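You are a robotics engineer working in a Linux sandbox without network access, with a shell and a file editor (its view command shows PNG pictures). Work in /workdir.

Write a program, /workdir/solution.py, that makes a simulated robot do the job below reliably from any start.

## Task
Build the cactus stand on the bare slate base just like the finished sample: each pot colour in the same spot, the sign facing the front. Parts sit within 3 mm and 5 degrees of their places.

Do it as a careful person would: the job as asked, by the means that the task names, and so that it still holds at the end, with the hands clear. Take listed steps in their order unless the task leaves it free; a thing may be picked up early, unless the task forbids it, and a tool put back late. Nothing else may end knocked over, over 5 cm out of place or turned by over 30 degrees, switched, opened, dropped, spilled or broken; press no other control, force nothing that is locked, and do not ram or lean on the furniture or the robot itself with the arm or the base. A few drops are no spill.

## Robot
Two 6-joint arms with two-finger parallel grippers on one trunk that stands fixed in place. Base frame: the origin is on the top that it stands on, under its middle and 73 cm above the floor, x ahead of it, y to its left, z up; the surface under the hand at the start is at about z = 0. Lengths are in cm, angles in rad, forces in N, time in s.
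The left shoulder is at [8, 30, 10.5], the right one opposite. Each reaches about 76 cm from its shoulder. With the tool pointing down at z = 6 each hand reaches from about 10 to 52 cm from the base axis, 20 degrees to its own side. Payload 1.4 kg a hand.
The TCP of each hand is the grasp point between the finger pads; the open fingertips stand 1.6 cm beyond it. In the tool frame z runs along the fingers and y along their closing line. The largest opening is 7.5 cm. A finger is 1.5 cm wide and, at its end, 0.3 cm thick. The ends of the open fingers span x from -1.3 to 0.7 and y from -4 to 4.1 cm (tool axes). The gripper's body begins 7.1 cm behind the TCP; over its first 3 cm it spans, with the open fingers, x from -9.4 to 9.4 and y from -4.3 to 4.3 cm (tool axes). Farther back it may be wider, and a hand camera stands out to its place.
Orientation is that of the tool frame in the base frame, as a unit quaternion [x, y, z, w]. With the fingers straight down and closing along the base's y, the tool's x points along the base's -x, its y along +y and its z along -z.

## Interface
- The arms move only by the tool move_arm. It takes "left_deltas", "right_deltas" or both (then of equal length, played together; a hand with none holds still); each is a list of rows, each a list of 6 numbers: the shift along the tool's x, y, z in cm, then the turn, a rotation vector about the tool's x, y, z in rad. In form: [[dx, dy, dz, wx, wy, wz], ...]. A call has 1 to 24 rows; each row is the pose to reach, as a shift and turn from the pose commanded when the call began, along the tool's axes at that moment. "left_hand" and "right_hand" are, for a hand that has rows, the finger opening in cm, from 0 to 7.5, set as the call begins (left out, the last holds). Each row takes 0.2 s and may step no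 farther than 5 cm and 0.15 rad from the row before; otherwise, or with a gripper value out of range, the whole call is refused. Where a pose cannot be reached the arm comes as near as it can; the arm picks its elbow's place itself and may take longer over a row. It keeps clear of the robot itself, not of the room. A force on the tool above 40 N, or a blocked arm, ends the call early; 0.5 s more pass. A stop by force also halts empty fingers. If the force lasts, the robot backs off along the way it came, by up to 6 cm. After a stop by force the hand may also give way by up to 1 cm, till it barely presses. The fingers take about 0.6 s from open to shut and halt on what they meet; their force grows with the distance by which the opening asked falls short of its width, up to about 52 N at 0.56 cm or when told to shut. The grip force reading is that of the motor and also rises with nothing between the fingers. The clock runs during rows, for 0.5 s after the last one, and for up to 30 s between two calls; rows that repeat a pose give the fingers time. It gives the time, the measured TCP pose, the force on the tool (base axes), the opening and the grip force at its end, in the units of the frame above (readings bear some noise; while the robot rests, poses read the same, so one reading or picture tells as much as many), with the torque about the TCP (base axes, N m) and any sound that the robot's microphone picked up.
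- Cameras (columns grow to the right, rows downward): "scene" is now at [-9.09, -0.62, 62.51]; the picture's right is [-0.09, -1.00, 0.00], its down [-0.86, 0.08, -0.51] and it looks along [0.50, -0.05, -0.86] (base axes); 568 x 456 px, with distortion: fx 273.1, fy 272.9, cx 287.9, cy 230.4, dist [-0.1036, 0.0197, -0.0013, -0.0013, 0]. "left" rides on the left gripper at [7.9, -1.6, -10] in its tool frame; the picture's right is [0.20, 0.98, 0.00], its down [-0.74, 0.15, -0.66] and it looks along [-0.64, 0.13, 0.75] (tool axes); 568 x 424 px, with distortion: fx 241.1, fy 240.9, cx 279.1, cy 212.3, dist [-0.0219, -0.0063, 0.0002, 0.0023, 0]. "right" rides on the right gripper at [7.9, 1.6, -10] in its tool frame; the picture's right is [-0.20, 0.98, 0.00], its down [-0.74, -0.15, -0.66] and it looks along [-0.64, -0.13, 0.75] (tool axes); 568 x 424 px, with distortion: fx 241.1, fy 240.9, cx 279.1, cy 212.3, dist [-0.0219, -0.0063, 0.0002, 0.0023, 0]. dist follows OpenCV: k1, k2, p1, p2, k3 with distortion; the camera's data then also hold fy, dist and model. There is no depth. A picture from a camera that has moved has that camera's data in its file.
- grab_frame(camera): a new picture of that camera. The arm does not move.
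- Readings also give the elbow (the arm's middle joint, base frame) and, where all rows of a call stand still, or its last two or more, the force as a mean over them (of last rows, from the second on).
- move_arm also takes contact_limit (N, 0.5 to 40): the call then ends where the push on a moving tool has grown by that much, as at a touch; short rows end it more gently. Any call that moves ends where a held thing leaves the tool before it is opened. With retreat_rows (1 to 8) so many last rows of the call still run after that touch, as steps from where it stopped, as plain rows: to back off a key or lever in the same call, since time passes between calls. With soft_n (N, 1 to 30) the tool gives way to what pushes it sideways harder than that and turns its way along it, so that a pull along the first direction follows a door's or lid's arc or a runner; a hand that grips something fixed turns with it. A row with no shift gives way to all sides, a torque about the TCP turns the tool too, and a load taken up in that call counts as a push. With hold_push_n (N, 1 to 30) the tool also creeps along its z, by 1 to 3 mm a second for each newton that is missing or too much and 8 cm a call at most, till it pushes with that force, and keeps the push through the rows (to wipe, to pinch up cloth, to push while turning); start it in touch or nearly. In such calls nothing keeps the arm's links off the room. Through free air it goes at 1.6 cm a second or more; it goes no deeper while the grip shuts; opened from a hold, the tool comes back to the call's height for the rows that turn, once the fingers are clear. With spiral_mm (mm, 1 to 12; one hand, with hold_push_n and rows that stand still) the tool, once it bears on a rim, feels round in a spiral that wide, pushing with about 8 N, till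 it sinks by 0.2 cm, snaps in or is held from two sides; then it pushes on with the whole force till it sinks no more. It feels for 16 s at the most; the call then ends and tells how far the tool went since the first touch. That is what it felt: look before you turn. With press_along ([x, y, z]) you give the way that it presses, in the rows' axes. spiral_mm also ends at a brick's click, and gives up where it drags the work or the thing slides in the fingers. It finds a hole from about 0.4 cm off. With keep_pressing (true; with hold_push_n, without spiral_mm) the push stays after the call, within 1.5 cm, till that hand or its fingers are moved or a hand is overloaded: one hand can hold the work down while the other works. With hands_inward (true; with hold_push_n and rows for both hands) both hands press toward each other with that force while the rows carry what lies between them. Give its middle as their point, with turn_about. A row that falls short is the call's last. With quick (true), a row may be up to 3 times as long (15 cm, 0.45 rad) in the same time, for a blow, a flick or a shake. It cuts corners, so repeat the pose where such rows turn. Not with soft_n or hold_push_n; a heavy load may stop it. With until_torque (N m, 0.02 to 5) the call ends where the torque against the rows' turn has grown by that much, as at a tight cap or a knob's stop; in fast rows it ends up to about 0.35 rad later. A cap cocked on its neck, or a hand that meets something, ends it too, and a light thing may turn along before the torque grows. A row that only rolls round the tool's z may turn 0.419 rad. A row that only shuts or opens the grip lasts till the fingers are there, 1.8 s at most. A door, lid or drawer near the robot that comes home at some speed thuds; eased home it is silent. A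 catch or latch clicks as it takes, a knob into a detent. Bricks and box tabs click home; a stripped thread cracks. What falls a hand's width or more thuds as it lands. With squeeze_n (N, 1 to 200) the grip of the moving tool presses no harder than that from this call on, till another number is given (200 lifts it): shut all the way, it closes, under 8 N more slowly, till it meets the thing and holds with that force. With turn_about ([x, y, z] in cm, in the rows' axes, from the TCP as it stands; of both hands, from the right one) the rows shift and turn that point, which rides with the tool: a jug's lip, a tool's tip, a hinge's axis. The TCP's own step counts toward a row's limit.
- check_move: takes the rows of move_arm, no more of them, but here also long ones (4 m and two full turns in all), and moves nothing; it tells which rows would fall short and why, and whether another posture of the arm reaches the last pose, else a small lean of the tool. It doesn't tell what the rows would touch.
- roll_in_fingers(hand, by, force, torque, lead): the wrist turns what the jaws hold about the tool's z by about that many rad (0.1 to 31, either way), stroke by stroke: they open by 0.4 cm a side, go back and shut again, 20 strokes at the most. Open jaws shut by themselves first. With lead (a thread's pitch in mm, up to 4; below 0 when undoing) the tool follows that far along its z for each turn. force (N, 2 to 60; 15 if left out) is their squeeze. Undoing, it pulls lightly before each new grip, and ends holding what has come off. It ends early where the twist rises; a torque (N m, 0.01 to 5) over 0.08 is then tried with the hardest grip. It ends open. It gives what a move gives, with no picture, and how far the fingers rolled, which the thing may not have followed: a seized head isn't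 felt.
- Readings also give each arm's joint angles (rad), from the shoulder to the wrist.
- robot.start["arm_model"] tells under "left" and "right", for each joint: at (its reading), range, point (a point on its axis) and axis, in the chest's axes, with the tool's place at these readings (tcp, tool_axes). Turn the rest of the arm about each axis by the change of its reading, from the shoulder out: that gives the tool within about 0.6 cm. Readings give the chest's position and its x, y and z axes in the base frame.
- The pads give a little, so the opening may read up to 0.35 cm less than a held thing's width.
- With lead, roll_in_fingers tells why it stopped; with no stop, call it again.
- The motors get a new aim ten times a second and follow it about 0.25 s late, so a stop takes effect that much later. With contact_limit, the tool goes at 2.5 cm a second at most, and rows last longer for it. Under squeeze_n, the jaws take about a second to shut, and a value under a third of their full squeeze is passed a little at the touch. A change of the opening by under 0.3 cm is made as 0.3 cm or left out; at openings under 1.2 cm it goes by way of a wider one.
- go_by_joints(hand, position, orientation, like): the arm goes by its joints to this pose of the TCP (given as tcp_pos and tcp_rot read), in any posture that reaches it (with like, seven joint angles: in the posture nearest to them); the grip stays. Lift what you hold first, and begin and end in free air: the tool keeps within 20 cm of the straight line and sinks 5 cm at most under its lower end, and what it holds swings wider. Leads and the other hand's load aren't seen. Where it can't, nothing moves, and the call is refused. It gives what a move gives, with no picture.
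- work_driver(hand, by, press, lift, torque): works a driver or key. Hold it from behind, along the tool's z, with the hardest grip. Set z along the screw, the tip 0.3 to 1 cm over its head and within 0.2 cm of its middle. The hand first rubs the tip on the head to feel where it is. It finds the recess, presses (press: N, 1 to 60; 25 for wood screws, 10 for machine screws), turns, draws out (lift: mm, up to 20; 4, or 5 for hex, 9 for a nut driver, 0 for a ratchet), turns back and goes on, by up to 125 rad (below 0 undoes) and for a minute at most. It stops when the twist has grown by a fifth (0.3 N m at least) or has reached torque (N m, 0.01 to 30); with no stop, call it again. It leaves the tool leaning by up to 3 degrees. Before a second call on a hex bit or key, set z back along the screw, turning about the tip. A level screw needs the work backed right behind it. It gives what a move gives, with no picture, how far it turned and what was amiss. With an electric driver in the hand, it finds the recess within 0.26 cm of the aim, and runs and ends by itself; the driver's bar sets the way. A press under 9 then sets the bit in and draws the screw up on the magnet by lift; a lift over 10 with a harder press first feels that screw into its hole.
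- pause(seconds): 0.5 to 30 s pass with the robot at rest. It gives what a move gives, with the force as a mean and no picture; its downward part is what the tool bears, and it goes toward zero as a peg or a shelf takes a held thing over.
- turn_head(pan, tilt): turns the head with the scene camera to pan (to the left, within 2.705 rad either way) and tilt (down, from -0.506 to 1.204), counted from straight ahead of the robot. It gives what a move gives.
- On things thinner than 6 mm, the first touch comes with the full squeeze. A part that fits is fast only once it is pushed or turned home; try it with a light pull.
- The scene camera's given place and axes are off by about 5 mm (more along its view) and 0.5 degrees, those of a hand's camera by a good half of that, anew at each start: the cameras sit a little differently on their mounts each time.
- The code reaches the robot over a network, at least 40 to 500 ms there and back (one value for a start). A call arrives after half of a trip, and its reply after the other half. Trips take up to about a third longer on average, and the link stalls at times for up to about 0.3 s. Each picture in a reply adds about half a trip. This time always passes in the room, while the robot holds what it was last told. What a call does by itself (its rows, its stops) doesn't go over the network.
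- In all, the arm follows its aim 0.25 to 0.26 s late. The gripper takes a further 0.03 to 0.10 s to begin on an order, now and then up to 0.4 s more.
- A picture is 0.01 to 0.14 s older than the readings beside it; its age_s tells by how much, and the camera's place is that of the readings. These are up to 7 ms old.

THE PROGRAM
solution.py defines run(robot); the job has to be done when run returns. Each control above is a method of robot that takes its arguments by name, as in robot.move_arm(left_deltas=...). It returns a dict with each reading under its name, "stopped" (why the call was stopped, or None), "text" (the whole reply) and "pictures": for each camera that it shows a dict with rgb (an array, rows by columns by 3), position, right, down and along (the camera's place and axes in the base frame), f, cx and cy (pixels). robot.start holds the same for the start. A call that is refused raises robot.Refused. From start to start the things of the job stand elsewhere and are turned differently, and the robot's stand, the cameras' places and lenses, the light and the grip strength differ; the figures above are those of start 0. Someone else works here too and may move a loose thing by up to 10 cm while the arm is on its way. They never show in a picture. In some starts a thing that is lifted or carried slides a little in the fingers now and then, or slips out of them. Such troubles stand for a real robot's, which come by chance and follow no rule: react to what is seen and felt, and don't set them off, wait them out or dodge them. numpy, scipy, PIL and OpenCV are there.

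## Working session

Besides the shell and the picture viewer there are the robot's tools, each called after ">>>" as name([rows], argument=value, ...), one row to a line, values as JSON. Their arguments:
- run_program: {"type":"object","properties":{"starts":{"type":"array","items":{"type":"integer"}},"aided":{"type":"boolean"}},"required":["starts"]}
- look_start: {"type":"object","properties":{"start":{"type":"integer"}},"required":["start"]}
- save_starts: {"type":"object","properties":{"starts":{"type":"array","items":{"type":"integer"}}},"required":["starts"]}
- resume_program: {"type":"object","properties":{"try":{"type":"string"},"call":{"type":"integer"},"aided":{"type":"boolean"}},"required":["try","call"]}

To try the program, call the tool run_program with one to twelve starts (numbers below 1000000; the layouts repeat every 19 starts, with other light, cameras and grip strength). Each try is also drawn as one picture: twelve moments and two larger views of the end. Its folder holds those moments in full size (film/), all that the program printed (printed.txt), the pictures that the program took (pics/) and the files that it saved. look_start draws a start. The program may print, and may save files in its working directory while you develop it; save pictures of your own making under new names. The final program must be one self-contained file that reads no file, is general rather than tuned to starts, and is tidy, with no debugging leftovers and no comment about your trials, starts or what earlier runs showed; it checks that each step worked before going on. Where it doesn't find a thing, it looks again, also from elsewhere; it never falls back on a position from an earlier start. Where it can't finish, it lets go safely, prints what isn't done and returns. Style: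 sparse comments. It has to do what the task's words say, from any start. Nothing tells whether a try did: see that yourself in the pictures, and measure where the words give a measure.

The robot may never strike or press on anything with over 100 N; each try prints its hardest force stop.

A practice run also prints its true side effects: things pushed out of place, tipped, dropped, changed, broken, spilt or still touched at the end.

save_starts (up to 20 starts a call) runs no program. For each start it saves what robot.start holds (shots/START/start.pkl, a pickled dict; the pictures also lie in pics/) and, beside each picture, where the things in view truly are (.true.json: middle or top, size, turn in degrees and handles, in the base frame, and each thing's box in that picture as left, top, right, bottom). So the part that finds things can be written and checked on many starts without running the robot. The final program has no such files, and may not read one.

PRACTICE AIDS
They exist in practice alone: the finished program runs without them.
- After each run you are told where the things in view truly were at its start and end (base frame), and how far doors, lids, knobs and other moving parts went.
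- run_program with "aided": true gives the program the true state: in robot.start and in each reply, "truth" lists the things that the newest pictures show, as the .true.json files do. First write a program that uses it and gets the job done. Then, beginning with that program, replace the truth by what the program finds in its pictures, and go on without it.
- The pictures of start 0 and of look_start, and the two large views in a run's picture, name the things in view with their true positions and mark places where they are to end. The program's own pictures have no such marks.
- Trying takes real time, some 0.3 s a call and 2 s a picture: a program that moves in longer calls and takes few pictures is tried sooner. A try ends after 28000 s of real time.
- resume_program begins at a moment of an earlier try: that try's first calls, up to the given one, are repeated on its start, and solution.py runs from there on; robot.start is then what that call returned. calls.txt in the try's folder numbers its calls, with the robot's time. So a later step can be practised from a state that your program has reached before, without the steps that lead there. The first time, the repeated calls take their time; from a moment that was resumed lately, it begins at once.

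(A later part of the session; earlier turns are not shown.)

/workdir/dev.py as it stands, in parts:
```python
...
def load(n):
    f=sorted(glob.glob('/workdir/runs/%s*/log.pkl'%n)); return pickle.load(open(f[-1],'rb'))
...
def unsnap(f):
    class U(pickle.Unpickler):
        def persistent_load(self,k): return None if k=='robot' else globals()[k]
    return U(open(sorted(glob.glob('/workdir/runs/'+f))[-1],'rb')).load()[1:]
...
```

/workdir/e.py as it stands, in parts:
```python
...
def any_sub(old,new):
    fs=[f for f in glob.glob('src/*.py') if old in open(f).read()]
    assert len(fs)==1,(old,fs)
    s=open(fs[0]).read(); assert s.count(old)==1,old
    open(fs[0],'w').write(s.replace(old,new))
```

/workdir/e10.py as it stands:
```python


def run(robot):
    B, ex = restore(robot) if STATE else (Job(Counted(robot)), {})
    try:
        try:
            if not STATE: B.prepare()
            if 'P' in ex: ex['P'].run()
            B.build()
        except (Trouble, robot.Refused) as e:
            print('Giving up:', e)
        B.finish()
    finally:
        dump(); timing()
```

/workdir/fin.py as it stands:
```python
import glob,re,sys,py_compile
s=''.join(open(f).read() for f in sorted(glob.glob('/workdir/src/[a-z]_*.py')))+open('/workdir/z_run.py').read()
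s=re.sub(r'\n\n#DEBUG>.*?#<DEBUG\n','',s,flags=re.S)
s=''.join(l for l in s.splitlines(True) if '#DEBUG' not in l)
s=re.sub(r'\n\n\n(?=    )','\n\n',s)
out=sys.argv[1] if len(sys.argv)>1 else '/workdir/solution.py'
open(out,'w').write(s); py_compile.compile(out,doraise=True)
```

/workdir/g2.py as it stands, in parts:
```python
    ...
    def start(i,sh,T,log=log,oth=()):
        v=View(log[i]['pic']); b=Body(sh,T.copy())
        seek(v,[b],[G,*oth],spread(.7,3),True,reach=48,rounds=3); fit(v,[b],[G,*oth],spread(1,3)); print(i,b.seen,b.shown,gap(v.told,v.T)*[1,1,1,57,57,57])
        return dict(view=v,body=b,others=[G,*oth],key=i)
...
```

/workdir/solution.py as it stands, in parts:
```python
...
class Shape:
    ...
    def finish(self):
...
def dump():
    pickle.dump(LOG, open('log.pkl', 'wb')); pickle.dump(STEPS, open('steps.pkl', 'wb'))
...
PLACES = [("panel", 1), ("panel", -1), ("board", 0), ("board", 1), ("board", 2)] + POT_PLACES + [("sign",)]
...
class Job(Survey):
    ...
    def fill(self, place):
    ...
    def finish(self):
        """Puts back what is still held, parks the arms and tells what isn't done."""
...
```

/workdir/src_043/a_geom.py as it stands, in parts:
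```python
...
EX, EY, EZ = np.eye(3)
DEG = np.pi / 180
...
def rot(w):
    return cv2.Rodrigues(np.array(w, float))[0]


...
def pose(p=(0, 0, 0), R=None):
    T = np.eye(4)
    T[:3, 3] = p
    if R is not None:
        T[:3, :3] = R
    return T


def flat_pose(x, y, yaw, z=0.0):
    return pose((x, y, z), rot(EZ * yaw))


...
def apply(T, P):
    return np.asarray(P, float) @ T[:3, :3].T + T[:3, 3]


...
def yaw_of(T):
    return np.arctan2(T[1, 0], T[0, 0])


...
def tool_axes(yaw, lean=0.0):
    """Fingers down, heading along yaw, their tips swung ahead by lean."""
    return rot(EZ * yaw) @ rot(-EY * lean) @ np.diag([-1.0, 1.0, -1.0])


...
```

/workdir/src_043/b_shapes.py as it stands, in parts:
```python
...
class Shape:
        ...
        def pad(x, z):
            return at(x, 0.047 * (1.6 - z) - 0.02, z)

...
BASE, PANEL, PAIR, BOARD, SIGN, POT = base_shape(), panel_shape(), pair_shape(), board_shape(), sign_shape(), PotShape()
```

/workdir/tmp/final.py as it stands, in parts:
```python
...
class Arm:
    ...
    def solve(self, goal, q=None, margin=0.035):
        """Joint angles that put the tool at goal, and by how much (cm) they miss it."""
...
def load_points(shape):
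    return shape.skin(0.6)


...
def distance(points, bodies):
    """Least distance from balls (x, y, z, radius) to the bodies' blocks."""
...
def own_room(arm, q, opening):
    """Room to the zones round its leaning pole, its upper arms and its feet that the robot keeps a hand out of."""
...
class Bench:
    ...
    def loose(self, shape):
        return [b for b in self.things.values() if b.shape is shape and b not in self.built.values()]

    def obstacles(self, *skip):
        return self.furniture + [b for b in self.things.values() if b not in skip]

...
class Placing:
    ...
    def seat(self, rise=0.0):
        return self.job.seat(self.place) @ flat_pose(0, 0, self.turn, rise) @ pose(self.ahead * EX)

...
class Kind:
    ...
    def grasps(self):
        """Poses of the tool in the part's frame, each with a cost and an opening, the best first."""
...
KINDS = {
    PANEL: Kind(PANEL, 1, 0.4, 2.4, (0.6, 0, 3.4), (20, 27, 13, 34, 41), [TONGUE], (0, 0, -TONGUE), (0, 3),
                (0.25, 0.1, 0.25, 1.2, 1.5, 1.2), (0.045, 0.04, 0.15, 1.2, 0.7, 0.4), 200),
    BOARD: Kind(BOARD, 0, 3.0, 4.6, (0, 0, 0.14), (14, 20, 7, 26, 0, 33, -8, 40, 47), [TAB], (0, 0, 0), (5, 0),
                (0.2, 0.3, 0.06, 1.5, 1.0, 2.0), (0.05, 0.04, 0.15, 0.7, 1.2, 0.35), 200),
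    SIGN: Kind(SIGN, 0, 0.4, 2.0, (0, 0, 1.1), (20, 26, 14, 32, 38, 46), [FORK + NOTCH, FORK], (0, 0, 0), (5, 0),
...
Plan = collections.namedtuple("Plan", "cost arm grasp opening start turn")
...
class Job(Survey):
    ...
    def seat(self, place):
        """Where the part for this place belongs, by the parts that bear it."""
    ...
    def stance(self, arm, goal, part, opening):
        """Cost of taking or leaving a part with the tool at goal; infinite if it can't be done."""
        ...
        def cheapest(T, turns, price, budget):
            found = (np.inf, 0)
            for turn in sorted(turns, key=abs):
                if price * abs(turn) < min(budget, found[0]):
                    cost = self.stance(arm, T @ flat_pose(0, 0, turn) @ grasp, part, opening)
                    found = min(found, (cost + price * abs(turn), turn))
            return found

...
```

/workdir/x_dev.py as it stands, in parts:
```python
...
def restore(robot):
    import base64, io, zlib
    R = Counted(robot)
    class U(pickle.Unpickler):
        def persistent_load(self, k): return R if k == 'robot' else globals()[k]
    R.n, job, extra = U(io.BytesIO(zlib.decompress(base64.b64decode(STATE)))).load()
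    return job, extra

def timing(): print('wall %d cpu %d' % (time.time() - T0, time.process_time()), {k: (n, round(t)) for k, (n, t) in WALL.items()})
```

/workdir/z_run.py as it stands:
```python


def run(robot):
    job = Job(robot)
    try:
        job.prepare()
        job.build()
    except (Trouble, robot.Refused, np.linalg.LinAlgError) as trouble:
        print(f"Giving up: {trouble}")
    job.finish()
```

```bash
cd /workdir && cat > ed1.py <<'EOF'
from e import *
any_sub('''        """Poses of the tool in the part's frame, each with a cost and an opening, the best first."""
        spots = {BOARD: [(cost + tight, y * EY, self.opening - 0.5 * tight) for tight in (0, 1.8)
                         for cost, y in ((0, 0), (1.1, 1.8), (1.1, -1.8), (7, 4.5), (7, -4.5))],
                 SIGN: [(0.6 * abs(y), y * EY, self.opening) for y in (0, 2, -2, 4, -4)],
                 POT: [(0, 0.22 * EZ, self.opening), (2, (0.3, 0, 0.15), 3.0), (2, (-0.3, 0, 0.1), 3.0)]}
        found = []
        for rank, lean in enumerate(np.array(self.leans) * DEG):
            for yaw in (0,) if self.across == 1 else (np.pi / 2, -np.pi / 2):
                axes = tool_axes(yaw, lean)
                for cost, aside, opening in spots.get(self.shape, [(0, 0, self.opening)]):
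                    tip = self.tip + aside + 0.55 * abs(np.sin(lean)) * (self.shape is not POT) * EZ
                    found.append((cost + 0.3 * min(rank, 7), pose(tip - 1.6 * axes[:, 2], axes), opening))
        return sorted(found, key=lambda f: f[0])
''','''        """Cost, the tool's pose in the part's frame, the opening and how the closing fingers turn the part."""
        wide = self.opening
        spots = {BOARD: [(cost + extra, y * EY, opening, skew * DEG)
                         for extra, opening, skew in ((0, wide, 0), (1.8, 3.7, 0), (2, wide, 15), (2, wide, -15))
                         for cost, y in ((0, 0), (1.1, 1.8), (1.1, -1.8), (7, 4.5), (7, -4.5))],
                 SIGN: [(0.6 * abs(y), y * EY, wide, 0) for y in (0, 2, -2, 4, -4)],
                 POT: [(0, 0.22 * EZ, wide, 0), (2, (0.3, 0, 0.15), 3.0, 0), (2, (-0.3, 0, 0.1), 3.0, 0)]}
        found = []
        for rank, lean in enumerate(np.array(self.leans) * DEG):
            for yaw in (0,) if self.across == 1 else (np.pi / 2, -np.pi / 2):
                axes = tool_axes(yaw, lean)
                for cost, aside, opening, skew in spots.get(self.shape, [(0, 0, wide, 0)]):
                    tip = self.tip + aside + 0.55 * abs(np.sin(lean)) * (self.shape is not POT) * EZ
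                    found.append((cost + 0.3 * min(rank, 7), pose(tip - 1.6 * axes[:, 2], axes), opening,
                                  pose(tip, rot(skew * EZ)) @ pose(-tip)))
        return sorted(found, key=lambda f: f[0])
''')
any_sub('"cost arm grasp opening start turn"','"cost arm grasp opening start turn skew"')
any_sub('''        def cheapest(T, turns, price, budget):
            found = (np.inf, 0)
            for turn in sorted(turns, key=abs):
                if price * abs(turn) < min(budget, found[0]):
                    cost = self.stance(arm, T @ flat_pose(0, 0, turn) @ grasp, part, opening)
                    found = min(found, (cost + price * abs(turn), turn))
            return found

        best, pot = None, part.shape is POT
        for (cost, grasp, opening), arm in itertools.product(KINDS[part.shape].grasps(), self.arms):
''','''        def cheapest(T, turns, price, budget, skew=np.eye(4)):
            found = (np.inf, 0)
            for turn in sorted(turns, key=abs):
                at = T @ flat_pose(0, 0, turn) @ skew
                if price * abs(turn) < min(budget, found[0]) and (skew[0, 1] == 0 or self.free(part, at, 0.8)):
                    found = min(found, (self.stance(arm, at @ grasp, part, opening) + price * abs(turn), turn))
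            return found

        best, pot = None, part.shape is POT
        for (cost, grasp, opening, skew), arm in itertools.product(KINDS[part.shape].grasps(), self.arms):
''')
any_sub('take, spin = cheapest(start, turns, 0.5 * pot, limit - cost - put)','take, spin = cheapest(start, turns, 0.5 * pot, limit - cost - put, skew)')
any_sub('best = Plan(limit, arm, grasp, opening, start @ flat_pose(0, 0, spin), turn)','best = Plan(limit, arm, skew @ grasp, opening, start @ flat_pose(0, 0, spin), turn, skew)')
any_sub('''    def plan(self, part, start, seat, limit=np.inf):''','''    def free(self, part, T, room):
        """Whether a part would have so much room round it at a pose."""
        return distance(np.pad(apply(T, load_points(part.shape)), ((0, 0), (0, 1))), self.obstacles(part)) > room

    def plan(self, part, start, seat, limit=np.inf):''')
any_sub('''        points = load_points(part.shape)
        spots = [flat_pose''','''        spots = [flat_pose''')
any_sub('''        spots = [T for T in spots if self.workplace.find_simplex(apply(T, points)[:, :2]).min() >= 0 and
                 distance(np.c_[apply(T, points), np.zeros(len(points))], self.obstacles(part)) > 2.5]''','''        spots = [T for T in spots if self.workplace.find_simplex(apply(T, part.shape.corners)[:, :2]).min() >= 0 and
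                 self.free(part, T, 2.5)]''')
any_sub('arm.load.tint, arm.taken = part.tint, (part.T, arm.load.T)','arm.load.tint, arm.taken = part.tint, (part.T @ plan.skew, arm.load.T)')
any_sub('turn=plan.turn / DEG)  #DEBUG','turn=plan.turn / DEG, skew=yaw_of(plan.skew) / DEG)  #DEBUG')
EOF
python ed1.py; grep -n "def rot" -A12 src/a_geom.py; grep -n "corners" src/b_shapes.py
cat > t71.py <<'EOF'
from dev import *
for f in ('043_start209/snap_215_board_0.pkl','043_start209/snap_316_board_2.pkl'):
  job,ex=unsnap(f); job.failed=[]
  for b in job.loose(BOARD):
    for lev in (0,1,2):
        t=time.time(); p=job.plan(b,b.T,job.seat(('board',lev)),7)
        q=p.arm.solve(p.start@p.grasp)[0]
        print(b.name,lev,p.arm.name,'cost %.2f lean %.0f skew %.0f own %.2f y %.1f t %.1f'%(p.cost,np.arccos(-p.grasp[2,2])/DEG,yaw_of(p.skew)/DEG,own_room(p.arm,q,p.opening),apply(p.grasp,(0,0,1.6))[1],time.time()-t))
EOF
python t71.py
```

```text
26:def rot(w):
27-    return cv2.Rodrigues(np.array(w, float))[0]
28-
29-
30:def rotvec(R):
31-    v = np.array([R[2, 1] - R[1, 2], R[0, 2] - R[2, 0], R[1, 0] - R[0, 1]]) / 2
32-    sin, cos = np.sqrt(v @ v), (np.trace(R) - 1) / 2
33-    if cos < -0.9:
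34-        return Rotation.from_matrix(R).as_rotvec()
35-    return v * np.arctan2(sin, cos) / max(sin, 1e-12)
36-
37-
38-def frame(x, y, z):
39-    return Rotation.from_matrix(np.array([x, y, z], float).T).as_matrix()
40-
41-
42-def pose(p=(0, 0, 0), R=None):
21:    def loop(self, corners, normal, kind, inward=False, trim=0.08):
22:        """The border of a face whose corners run anticlockwise about its normal."""
23:        for a, b in zip(corners, np.roll(corners, -1, 0)):
26:    def prism(self, corners, depth):
27:        """The edges of a face swept along depth; its corners run anticlockwise about depth."""
28:        corners, depth = np.array(corners, float), np.array(depth, float)
29:        self.loop(corners + depth, unit(depth), SOLID)
30:        self.loop(corners[::-1], -unit(depth), SOLID)
31:        for a, b, c in zip(np.roll(corners, 1, 0), corners, np.roll(corners, -1, 0)):
46:        self.corners = np.vstack(self.solids) if self.solids else np.zeros((1, 3))
47:        self.centre = (self.corners.min(0) + self.corners.max(0)) / 2
48:        self.radius = np.linalg.norm(self.corners - self.centre, axis=1).max()
board 1 0 left cost 2.58 lean 14 skew -15 own 1.33 y 0.0 t 1.6
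board 1 1 left cost 3.05 lean 14 skew -15 own 1.33 y 0.0 t 1.6
board 1 2 left cost 2.74 lean 14 skew -15 own 1.33 y 0.0 t 1.3
board 2 0 left cost 0.16 lean 14 skew 0 own 11.00 y 0.0 t 0.1
board 2 1 left cost 0.48 lean 20 skew 0 own 9.78 y 0.0 t 0.2
board 2 2 left cost 0.32 lean 14 skew 0 own 11.00 y 0.0 t 0.1
board 3 0 left cost 0.18 lean 14 skew 0 own 18.90 y 0.0 t 0.1
board 3 1 left cost 0.49 lean 20 skew 0 own 19.29 y 0.0 t 0.2
board 3 2 left cost 0.33 lean 14 skew 0 own 18.90 y 0.0 t 0.2Traceback (most recent call last):
  File "/workdir/t71.py", line 7, in <module>
    q=p.arm.solve(p.start@p.grasp)[0]
      ^^^^^
AttributeError: 'NoneType' object has no attribute 'arm'
```

```bash
cd /workdir && cat mk.py; cat > e11.py <<'EOF'


def run(robot):
    B, ex = restore(robot)
    try:
        try:
            for place in PLACES[2:4]:
                B.fill(place)
        except (Trouble, robot.Refused) as e:
            print('Giving up:', e)
        B.finish()
    finally:
        dump(); timing()
EOF
python mk.py RESUME=runs/043_start209/snap_215_board_0.pkl x_dev.py e11.py; ls -la solution.py; sed -n 213,218p runs/043_start209/calls.txt | cut -c1-150
```

```text
import sys,glob,base64,zlib
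parts=[open(f).read() for f in sorted(glob.glob('/workdir/src/[a-z]_*.py'))]
state=None
for a in sys.argv[1:]:
    if a.endswith('.pkl'): state=base64.b64encode(zlib.compress(open(a,'rb').read())).decode()
    else: parts.append(open(a).read())
if len(sys.argv)>1: parts.append('\nSTATE = %r\n'%state)
open('/workdir/solution.py','w').write(''.join(parts))
import py_compile; py_compile.compile('/workdir/solution.py',doraise=True)
-rw-r--r-- 1 agent agent 110642 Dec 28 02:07 solution.py
213 278.0 s check_move
214 279.2 s move_arm
215 279.3 s grab_frame
216 286.8 s check_move
217 291.0 s move_arm
218 291.1 s grab_frameTraceback (most recent call last):
  File "/workdir/mk.py", line 5, in <module>
    if a.endswith('.pkl'): state=base64.b64encode(zlib.compress(open(a,'rb').read())).decode()
                                                                ~~~~^^^^^^^^
FileNotFoundError: [Errno 2] No such file or directory: 'RESUME=runs/043_start209/snap_215_board_0.pkl'
```

```bash
cd /workdir && python mk.py runs/043_start209/snap_215_board_0.pkl x_dev.py e11.py; ls -la solution.py
```

```text
-rw-r--r-- 1 agent agent 458828 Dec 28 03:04 solution.py
```

>>> resume_program(try="043_start209", call=215)

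```text
start 209: the program ran to its end; ended at 374 s after 93 calls; force stops 0; side effects: none; picture: runs/044_start209/film.png
truly, at the start (base frame, cm): bare slate base middle [25.5, -10.6, 0.8], turned -88.0 degrees; stepped side panel middle [44.8, 9.5, 7.2], turned -90.0 degrees; stepped side panel middle [44.8, 4.5, 7.2], turned -90.0 degrees; plant shelf board middle [8.3, -7.2, 0.4], turned 98.0 degrees; plant shelf board middle [26.4, 5.5, 0.4], turned -59.0 degrees; plant shelf board middle [34.9, 7.5, 0.4], turned -84.0 degrees; red-potted cactus middle [19.4, -23.7, 1.5], turned -116.0 degrees; pink-potted cactus middle [15.0, -17.7, 2.3], turned -87.0 degrees; yellow-potted cactus middle [28.0, -26.0, 1.7], turned -133.0 degrees; blue-potted cactus middle [30.2, -30.9, 1.5], turned -61.0 degrees; black-potted cactus middle [37.3, -18.5, 2.3], turned -165.0 degrees; white-potted cactus middle [35.6, -27.3, 2.0], turned -75.0 degrees; little shop sign middle [41.5, -7.5, 1.7], turned -90.0 degrees; white eaves frame middle [42.3, 25.5, 0.4], turned -90.0 degrees; gold finial middle [41.6, 35.5, 1.3], turned 90.0 degrees; glazed roof middle [27.3, 26.0, 3.2], turned -90.0 degrees
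truly, at the end (base frame, cm): bare slate base middle [25.5, -10.6, 0.8], turned -88.0 degrees; stepped side panel middle [25.8, -4.8, 7.5], turned -88.0 degrees; stepped side panel middle [26.3, -16.4, 7.5], turned -88.0 degrees; plant shelf board middle [22.1, -10.8, 4.0], turned 92.0 degrees; plant shelf board middle [26.4, 5.5, 0.4], turned -59.0 degrees; plant shelf board middle [25.3, -10.6, 6.4], turned -88.0 degrees; red-potted cactus middle [19.4, -23.7, 1.5], turned -116.0 degrees; pink-potted cactus middle [15.0, -17.7, 2.3], turned -87.0 degrees; yellow-potted cactus middle [28.0, -26.0, 1.7], turned -133.0 degrees; blue-potted cactus middle [30.2, -30.9, 1.5], turned -61.0 degrees; black-potted cactus middle [37.3, -18.5, 2.3], turned -165.0 degrees; white-potted cactus middle [35.6, -27.3, 2.0], turned -75.0 degrees; little shop sign middle [41.5, -7.5, 1.7], turned -90.0 degrees; green cactus kit middle [24.3, -43.0, 0.9], turned -88.0 degrees; brick plinth middle [29.5, 42.0, 1.0], turned -90.0 degrees; orange crate kit middle [32.3, -43.0, 0.9], turned -88.0 degrees
truly, parts that move: brown mailer left lid wing turns from 90 (shut) to 0 (open) degrees: 0 at the start, 0 to 0 on the way, 0 at the end
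Not done: top board, top left pot, top right pot, middle left pot, middle right pot, low left pot, low right pot, sign.
wall 539 cpu 14 {'check_move': (20, 16), 'move_arm': (53, 106), 'grab_frame': (20, 43)}
```

```bash
cd /workdir && head -30 runs/044_start209/log.txt | cut -c1-200
```

```text
0 plan ('board', 0) board 1 l cost=2.58 lean=14. turn=0. skew=-15.
1 part board 1 l score=0.96 d=[0.28,0.01,0.25,0.75,0.08,-1.38] n=252.
2 part board 1 l score=0.9 d=[0.12,0.06,-0.03,-0.21,0.16,0.17] n=251.
3 settle l k=2. e=[0.03,0.01,-0.07,0.19,0.34,0.51]
4 part board 1 l score=0.91 d=[0.,-0.1,-0.02,-0.38,0.08,0.01] n=251.
5 settle l k=5. e=[0.06,-0.07,0.08,-0.55,0.59,0.14]
6 grip l w=2.92 e=[0.06,-0.08,0.08,-0.55,0.58,0.14] f=[0.7,-1.,0.]
7 load l score=0.88 loose=5. d=[-0.01,-0.19,-0.05,-0.19,-0.14,-0.85] n=223. w=2.92
8 load l score=0.86 loose=5. d=[-0.01,0.03,0.02,-0.01,0.01,-0.73] n=224. w=2.92
9 stand l score=0.8 d=[-0.3,-0.06,-0.09,-0.05,0.42,-0.21] sd=[0.04,0.04,0.03] lean=[-0.13,-0.23]
10 snapshot 242 hover 
11 load l score=0.91 loose=5. d=[0.,-0.02,-0.02,-0.15,-0.09,-0.82] n=225. w=2.92
12 stand l score=0.83 d=[0.04,-0.05,-0.04,-0.13,0.01,0.12] sd=[0.03,0.03,0.02] lean=[-0.08,-0.12]
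13 settle l k=0. e=[0.13,-0.01,0.25,-0.19,-0.,0.47]
14 settle l k=5. e=[-0.02,-0.04,-0.05,0.36,0.57,0.33]
15 load l score=0.89 loose=5. d=[0.,0.,0.,0.03,-0.16,-0.78] n=222. w=2.92
16 stand l score=0.8 d=[-0.01,-0.06,0.01,-0.11,0.08,-0.1] sd=[0.03,0.03,0.02] lean=[-0.04,-0.93]
17 settle l k=0. e=[-0.03,-0.06,-0.04,0.22,0.73,0.26]
18 settle l k=5. e=[0.01,-0.05,-0.1,0.31,0.62,-0.]
19 load l score=0.89 loose=5. d=[0.,-0.,-0.,-0.02,-0.1,-0.75] n=223. w=2.92
20 stand l score=0.83 d=[-0.02,-0.01,0.,-0.01,0.01,-0.07] sd=[0.03,0.03,0.02] lean=[-0.04,-1.16]
21 settle l k=0. e=[-0.01,-0.05,-0.1,0.32,0.57,-0.14]
22 aligned l e=[0.01,0.02,1.21,-0.64,-0.68,0.13] f=[-0.6,0.1,-0.2]
23 tap l e=[-0.01,0.13,0.13,0.64,-0.25,0.19] f=[-0.6,1.9,-0.3]
24 load l score=0.87 loose=5. d=[0.01,-0.01,-0.01,-0.57,-0.19,-0.66] n=202. w=2.92
25 stand l score=0.82 d=[-0.03,0.08,-0.06,0.13,0.02,0.05] sd=[0.03,0.03,0.01] lean=[0.06,-0.68]
26 press l e=[-0.,-0.06,-0.06,-0.2,-0.16,0.12] f=[-0.5,-0.3,6.3]
27 stand l score=0.8 d=[0.13,-0.16,-0.01,-0.22,-0.22,0.05] sd=[0.03,0.04,0.02] lean=[-0.15,-0.37]
28 placed board 1 l ok=1. score=0.86 d=[0.,-0.,-0.,0.06,-0.33,0.17] n=245.
29 plan ('board', 1) board 3 l cost=0.5 lean=20. turn=0. skew=0.
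```

```bash
cd /workdir && cp -r src src_044 && python fin.py tmp/final.py && python lint.py; wc tmp/final.py; awk 'length>120' tmp/final.py | wc -l; grep -n "#" tmp/final.py; sed -n 1,340p tmp/final.py
```

```text
attrs never read []
unused local points {'eye'}
2174 lines
  2173  13602 104912 tmp/final.py
0
19:# ---------------------------------------------------------------- geometry
96:# ---------------------------------------------------------------- the kit and the gripper
207:# A stand's frame: x to its back, y to its left, z up from the table.
341:# ---------------------------------------------------------------- fitting shapes to pictures
387:    covered = 0  # how far from its middle it has another colour than its own
651:# ---------------------------------------------------------------- finding things on the table
774:# ---------------------------------------------------------------- an arm
781:# What the motors don't read: joint offsets, sag under gravity, the tool's seat and the foot's seat.
828:    # kinematics
881:    # motion
1018:# ---------------------------------------------------------------- keeping clear of things
1141:# ---------------------------------------------------------------- calibration
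1197:# ---------------------------------------------------------------- the bench: what is where, and getting about
1320:# ---------------------------------------------------------------- finding the parts and reading the sample
1536:# ---------------------------------------------------------------- putting a part in its place
1538:# The hand's own camera can't tell how far away a pot is, so a pot that doesn't go in is tried nearer and farther.
1673:# ---------------------------------------------------------------- taking and placing
import collections
import contextlib
import copy
import functools
import itertools

import cv2
import numpy as np
from scipy import ndimage
from scipy.optimize import linear_sum_assignment
from scipy.spatial import ConvexHull, Delaunay
from scipy.spatial.distance import cdist, pdist
from scipy.spatial.transform import Rotation

EX, EY, EZ = np.eye(3)
DEG = np.pi / 180


# ---------------------------------------------------------------- geometry

def unit(v):
    v = np.asarray(v, float)
    return v / (np.linalg.norm(v, axis=-1, keepdims=True) + 1e-12)


def rot(w):
    return cv2.Rodrigues(np.array(w, float))[0]


def rotvec(R):
    v = np.array([R[2, 1] - R[1, 2], R[0, 2] - R[2, 0], R[1, 0] - R[0, 1]]) / 2
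    sin, cos = np.sqrt(v @ v), (np.trace(R) - 1) / 2
    if cos < -0.9:
        return Rotation.from_matrix(R).as_rotvec()
    return v * np.arctan2(sin, cos) / max(sin, 1e-12)


def frame(x, y, z):
    return Rotation.from_matrix(np.array([x, y, z], float).T).as_matrix()


def pose(p=(0, 0, 0), R=None):
    T = np.eye(4)
    T[:3, 3] = p
    if R is not None:
        T[:3, :3] = R
    return T


def flat_pose(x, y, yaw, z=0.0):
    return pose((x, y, z), rot(EZ * yaw))


def inv(T):
    return pose(-T[:3, :3].T @ T[:3, 3], T[:3, :3].T)


def apply(T, P):
    return np.asarray(P, float) @ T[:3, :3].T + T[:3, 3]


def nudge(T, d):
    """T shifted and turned along its own axes."""
    return T @ pose(d[:3], rot(d[3:]))


def gap(A, B):
    """The nudge that takes A to B."""
    D = inv(A) @ B
    return np.r_[D[:3, 3], rotvec(D[:3, :3])]


def shifted(T, d):
    return pose(T[:3, 3] + d, T[:3, :3])


def yaw_of(T):
    return np.arctan2(T[1, 0], T[0, 0])


def wrap(a):
    return (a + np.pi) % (2 * np.pi) - np.pi


def tool_axes(yaw, lean=0.0):
    """Fingers down, heading along yaw, their tips swung ahead by lean."""
    return rot(EZ * yaw) @ rot(-EY * lean) @ np.diag([-1.0, 1.0, -1.0])


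def spread(shift, turn):
    """Information matrix of a pose that is known to so many cm and degrees."""
    s = np.r_[np.ones(3) * shift, np.ones(3) * turn * DEG]
    return np.diag(1 / s ** 2)


# ---------------------------------------------------------------- the kit and the gripper

SOLID, CREASE, DARK, WARM, PLAIN, RIM, LIMB, FAINT = range(8)


class Shape:
    """Edges to look for, and convex solids that hide what lies behind them."""

    def __init__(self, colour, step=0.2, halo=0.0):
        self.colour, self.step, self.halo = np.array(colour, float), step, halo
        self.lines, self.solids = [], []

    def line(self, a, b, n1, n2, kind=SOLID, trim=0.08):
        self.lines.append((np.array(a, float), np.array(b, float), unit(n1), unit(n2), kind, trim))

    def box(self, x, y, z):
        self.solids.append(np.array(list(itertools.product(x, y, z)), float))

    def loop(self, corners, normal, kind, inward=False, trim=0.08):
        """The border of a face whose corners run anticlockwise about its normal."""
        for a, b in zip(corners, np.roll(corners, -1, 0)):
            self.line(a, b, normal, np.cross(b - a, normal) * (-1 if inward else 1), kind, trim)

    def prism(self, corners, depth):
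        """The edges of a face swept along depth; its corners run anticlockwise about depth."""
        corners, depth = np.array(corners, float), np.array(depth, float)
        self.loop(corners + depth, unit(depth), SOLID)
        self.loop(corners[::-1], -unit(depth), SOLID)
        for a, b, c in zip(np.roll(corners, 1, 0), corners, np.roll(corners, -1, 0)):
            if np.cross(b - a, c - b) @ depth > 0:
                self.line(b, b + depth, np.cross(b - a, depth), np.cross(c - b, depth))

    def finish(self):
        rows = []
        for a, b, n1, n2, kind, trim in self.lines:
            length = np.linalg.norm(b - a)
            count = max(1, int(round((length - 2 * trim) / self.step)))
            for t in (trim + (np.arange(count) + 0.5) / count * (length - 2 * trim)) / length:
                rows.append(np.r_[a + t * (b - a), (b - a) / length, n1, n2, kind])
        self.rows = np.array(rows).reshape(-1, 13)
        faces = [np.unique(ConvexHull(s).equations.round(5), axis=0) for s in self.solids]
        most = max([len(f) for f in faces], default=0)
        self.planes = np.array([np.vstack([f] + [f[:1]] * (most - len(f))) for f in faces])
        self.corners = np.vstack(self.solids) if self.solids else np.zeros((1, 3))
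        self.centre = (self.corners.min(0) + self.corners.max(0)) / 2
        self.radius = np.linalg.norm(self.corners - self.centre, axis=1).max()
        self.blocks = np.array([np.r_[s.min(0), s.max(0), 0] for s in self.solids])
        return self

    def skin(self, step):
        """Points along the edges of its solids."""
        out = []
        for s in self.solids:
            for face in ConvexHull(s).simplices:
                for a, b in itertools.combinations(s[face], 2):
                    out.append(np.linspace(a, b, 2 + int(np.linalg.norm(b - a) / step)))
        out = np.vstack(out)
        return out[np.unique(np.round(out / step * 1.5), axis=0, return_index=True)[1]]

    def points(self, eye):
        r = self.rows
        return r[:, :3], r[:, 3:6], r[:, 6:9], r[:, 9:12], r[:, 12].astype(int)


def rectangle(x, y, z):
    return np.array([(x[0], y[0], z), (x[1], y[0], z), (x[1], y[1], z), (x[0], y[1], z)], float)


def circle(x, y, z, r, n=20):
    a = np.arange(n) * 2 * np.pi / n
    return np.c_[x + r * np.cos(a), y + r * np.sin(a), np.full(n, z)]


@functools.lru_cache(64)
def gripper_shape(side, opening):
    """The fingers at this opening and the body behind them, in the tool's frame."""
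    S = Shape((1, 1, 1), halo=0.06)
    for s in (1, -1):
        def at(x, y, z):
            return np.array([x, s * (opening / 2 + y), z])

        def pad(x, z):
            return at(x, 0.047 * (1.6 - z) - 0.02, z)

        near = [pad(0.55, 1.6), pad(0.52, -5)]
        far = [pad(-0.54, 1.6), pad(-2.2, 0), pad(-4.74, -3)]
        back = [at(0.55, 0.27, 1.6), at(0.55, 0.75, -1.08), at(0.52, 2.41, -5)]
        face = (0, -s, -0.047)
        S.line(*near, face, EX, LIMB, 0.15)
        S.line(near[0], far[0], face, EZ, LIMB, 0.15)
        S.line(near[0], back[0], EX, EZ, LIMB, 0.05)
        for a, b in zip(far, far[1:]):
            S.line(a, b, face, np.cross(b - a, EY) * np.sign(np.cross(b - a, EY)[2]), LIMB, 0.15)
        for a, b in zip(back, back[1:]):
            S.line(a, b, EX, np.cross(b - a, EX) * np.sign(s * np.cross(b - a, EX)[1]), LIMB, 0.15)
        waist = [pad(0.55, -1.08), pad(-3.15, -1.08), back[1], at(-3.15, 0.75, -1.08)]
        S.solids.append(np.array([near[0], far[0], far[1], back[0], at(-0.54, 0.27, 1.6)] + waist))
        S.solids.append(np.array(waist + [far[2], back[2], at(-6.5, 2.41, -5), pad(-6.5, -5), pad(0.55, -6.3),
                                          at(0.55, 2.5, -6.3), pad(-8, -6.8), at(-8, 2.5, -6.8)]))
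    S.box((-9, 1.2), (-4.6, 4.6), (-12, -7.25))
    S.box((-9, 1.1), sorted(side * (np.array([3.6, -2.5]) - opening / 2)), (-7.6, -6.45))
    S.box((-9, -0.8), sorted(side * (np.array([0.0, 2.6]) + opening / 2)), (-7.8, -6.0))
    return S.finish()


def block_shape(x, y, z):
    S = Shape((1, 1, 1))
    S.box(x, y, z)
    return S.finish()


# A stand's frame: x to its back, y to its left, z up from the table.
WOOD, SLATE, GREEN = (178, 152, 104), (135, 142, 152), (92, 150, 122)
BASE_TOP, SLOT_X, SLOT_Y, TONGUE = 1.6, 0.6, 5.8, 0.82
STEP_X, STEP_Z, TAB = (-3.93, -0.73, 2.47), (2.0, 4.4, 6.8), 0.85
POST_X, POST_Z, FORK, NOTCH = 4.8, 12.68, 1.15, 1.0
BOARD_TOP, POCKET_Y, POCKET = 0.8, 2.4, 0.5
POT_TOP, POT_BAND, PLANT_TOP = 1.98, 1.33, 4.6
RACK_TOP, RACK_Y, HOLDER_FLOOR = 1.35, 2.5, 0.3


def base_shape():
    S = Shape(SLATE, 0.25)
    S.prism(rectangle((-6.3, 6.3), (-7.5, 7.5), 0), BASE_TOP * EZ)
    S.lines = [line for line in S.lines if max(line[0][2], line[1][2]) > 1]
    S.box((-6.3, 6.3), (-7.5, 7.5), (0, BASE_TOP))
    for y in (SLOT_Y, -SLOT_Y):
        S.loop(rectangle((SLOT_X - 3.51, SLOT_X + 3.51), (y - 0.21, y + 0.21), BASE_TOP), EZ, DARK, True)
    S.loop(rectangle((-6.07, -5.27), (-3.5, 3.5), BASE_TOP), EZ, WARM, True)
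    return S.finish()


def panel_shape():
    S = Shape(WOOD)
    border = []
    for x, z in zip(STEP_X, STEP_Z):
        front, top = round(x - 1.57, 2), z + TAB
        border += [(front, z), (x - 0.6, z), (x - 0.6, top - 0.1), (x - 0.5, top), (x + 0.5, top),
                   (x + 0.6, top - 0.1), (x + 0.6, z), (front + 3.2, z)]
        S.box((front, 5.5), (-0.2, 0.2), (0, z))
        S.box((x - 0.6, x + 0.6), (-0.2, 0.2), (z, top))
    floor = POST_Z - FORK
    border += [(4.1, POST_Z), (POST_X - 0.25, POST_Z), (POST_X - 0.25, floor), (POST_X + 0.25, floor),
               (POST_X + 0.25, POST_Z), (5.5, POST_Z), (5.5, 0), (3.5, 0), (3.5, -TONGUE),
               (-3.5, -TONGUE), (-3.5, 0), (-5.5, 0)]
    S.box((4.1, 5.5), (-0.2, 0.2), (0, floor))
    S.box((4.1, POST_X - 0.25), (-0.2, 0.2), (floor, POST_Z))
    S.box((POST_X + 0.25, 5.5), (-0.2, 0.2), (floor, POST_Z))
    S.box((-3.5, 3.5), (-0.2, 0.2), (-TONGUE, 0))
    S.prism([(x, -0.2, z) for x, z in border], 0.4 * EY)
    S.lines = [line for line in S.lines if max(line[0][2], line[1][2]) > -0.1]
    return S.finish()


def pair_shape():
    """Both panels as they stand in the rack, in its frame."""
    S, panel = Shape(WOOD), panel_shape()
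    for shift in ((0, RACK_Y, RACK_TOP), (0, -RACK_Y, RACK_TOP)):
        S.lines += [(a + shift, b + shift, *rest) for a, b, *rest in panel.lines]
        S.solids += [s + shift for s in panel.solids]
    return S.finish()


def board_shape():
    S = Shape(GREEN)
    S.prism(rectangle((-1.5, 1.5), (-6.8, 6.8), 0.3), (BOARD_TOP - 0.3) * EZ)
    S.box((-1.5, 1.5), (-6.8, 6.8), (0, BOARD_TOP))
    for s in (1, -1):
        S.loop(rectangle((-0.62, 0.62), (s * SLOT_Y - 0.22, s * SLOT_Y + 0.22), BOARD_TOP), EZ, DARK, True)
        S.loop(circle(0, s * POCKET_Y, BOARD_TOP, 0.82, 24), EZ, RIM, True, 0)
    return S.finish()


def sign_shape():
    S = Shape(WOOD)
    border = [(-6.8, 0)]
    for y in (-SLOT_Y, SLOT_Y):
        border += [(y - 0.22, 0), (y - 0.22, NOTCH), (y + 0.22, NOTCH), (y + 0.22, 0)]
    S.prism([(-0.2, y, z) for y, z in border + [(6.8, 0), (6.8, 2.8), (-6.8, 2.8)]], 0.4 * EX)
    for y in (5, -5):
        S.line((-0.2, y, 0.4), (-0.2, y, 2.6), -EX, y * EY, WARM)
    S.box((-0.2, 0.2), (-6.8, 6.8), (NOTCH, 2.8))
    S.box((-0.2, 0.2), (-5.58, 5.58), (0, NOTCH))
    S.box((-0.2, 0.2), (6.02, 6.8), (0, NOTCH))
    S.box((-0.2, 0.2), (-6.8, -6.02), (0, NOTCH))
    return S.finish()


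class PotShape(Shape):
    """A round pot: its outline depends on where it is seen from."""
    WALLS = ((0, 0.68, POT_BAND, 0.88), (POT_BAND, 1.0, POT_TOP, 1.02))

    def __init__(self):
        super().__init__((1, 1, 1), 0.12)
        self.solids = [np.vstack([circle(0, 0, z0, r0 - 0.02, 12), circle(0, 0, z1, r1 - 0.02, 12)])
                       for z0, r0, z1, r1 in self.WALLS]
        self.solids.append(np.vstack([circle(0, 0, POT_TOP, 0.55, 8), circle(0, 0, PLANT_TOP, 0.55, 8)]))
        self.finish()
        self.blocks = np.array([[0, 0, 0.9, 0, 0, PLANT_TOP - 0.8, 1.0]])

    def points(self, eye):
        facing, rows = np.arctan2(eye[1], eye[0]), []
        for r, z, half, faint in ((0.68, 0, 1.25, 0), (1.0, POT_BAND, 1.4, 1.1), (1.02, POT_TOP, 2.4, 1.5),
                                  (0.885, POT_TOP, 2.1, 3)):
            for a in np.linspace(-half, half, int(2 * half * r / self.step)):
                n = np.array([np.cos(facing + a), np.sin(facing + a), 0])
                rows.append((r * n + z * EZ, np.cross(EZ, n), n, FAINT if abs(a) < faint else PLAIN))
        for z0, r0, z1, r1 in self.WALLS:
            k = (r1 - r0) / (z1 - z0)
            half = np.arccos(np.clip((r0 + k * (eye[2] - z0)) / np.hypot(*eye[:2]), -1, 1))
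            for a, z in itertools.product((facing - half, facing + half), np.arange(z0 + 0.1, z1 - 0.05, self.step)):
                n = np.array([np.cos(a), np.sin(a), 0])
                rows.append(((r0 + k * (z - z0)) * n + z * EZ, unit(k * n + EZ), n, PLAIN))
        P, along, out, kind = map(np.array, zip(*rows))
        return P, along, unit(eye - P), out, kind


def sample_shape():
    S = Shape(GREEN)
    S.box((-6.3, 6.3), (-7.5, 7.5), (0, BASE_TOP))
    for x, z in zip(np.array(STEP_X) + SLOT_X, np.array(STEP_Z) + BASE_TOP):
        S.prism(rectangle((x - 1.5, x + 1.5), (-6.8, 6.8), z + 0.3), (BOARD_TOP - 0.3) * EZ)
        S.box((x - 1.5, 6.1), (-6.8, 6.8), (0, z + BOARD_TOP))
        for y in (POCKET_Y, -POCKET_Y):
            S.box((x - 1, x + 1), (y - 1, y + 1), (z, z + BOARD_TOP - POCKET + PLANT_TOP))
    S.box((4.7, 6.1), (-6.8, 6.8), (0, 15))
    return S.finish()


def neighbours_shape():
    """The other kits, the cards and the window sill that stand round the rack, in its frame."""
    S = Shape((1, 1, 1))
    for box in (((-8.7, 3.7), (12.3, 24.7), (0, 0.8)), ((-22.5, -12.5), (14, 24), (0, 3)),
                ((-20, -15), (16.5, 21.5), (0, 6.4)), ((-23, 5), (27, 46), (0, 5)), ((-24, 8), (46, 76), (0, 15.5)),
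                ((-23.5, -9.5), (-54.5, -45.5), (0, 1.8)), ((4, 25), (-100, -63), (0, 30)),
                ((22, 40), (-70, 70), (0, 30)), ((8.7, 11.7), (-20.5, -9.5), (0, 4.2))):
        S.box(*box)
    return S.finish()


SAMPLE, NEIGHBOURS, POSTER = sample_shape(), neighbours_shape(), block_shape((0, 16), (0, 60), (-2, 31))
RACK, HOLDER = block_shape((-4.6, 4.6), (-4.6, 4.6), (0, RACK_TOP)), block_shape((-1.2, 1.2), (-7.8, 7.8), (0, 0.85))
BASE, PANEL, PAIR, BOARD, SIGN, POT = base_shape(), panel_shape(), pair_shape(), board_shape(), sign_shape(), PotShape()
```

```bash
cd /workdir && python mk.py x_dev.py e10.py && ls -la solution.py
```

```text
-rw-r--r-- 1 agent agent 111106 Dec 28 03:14 solution.py
```

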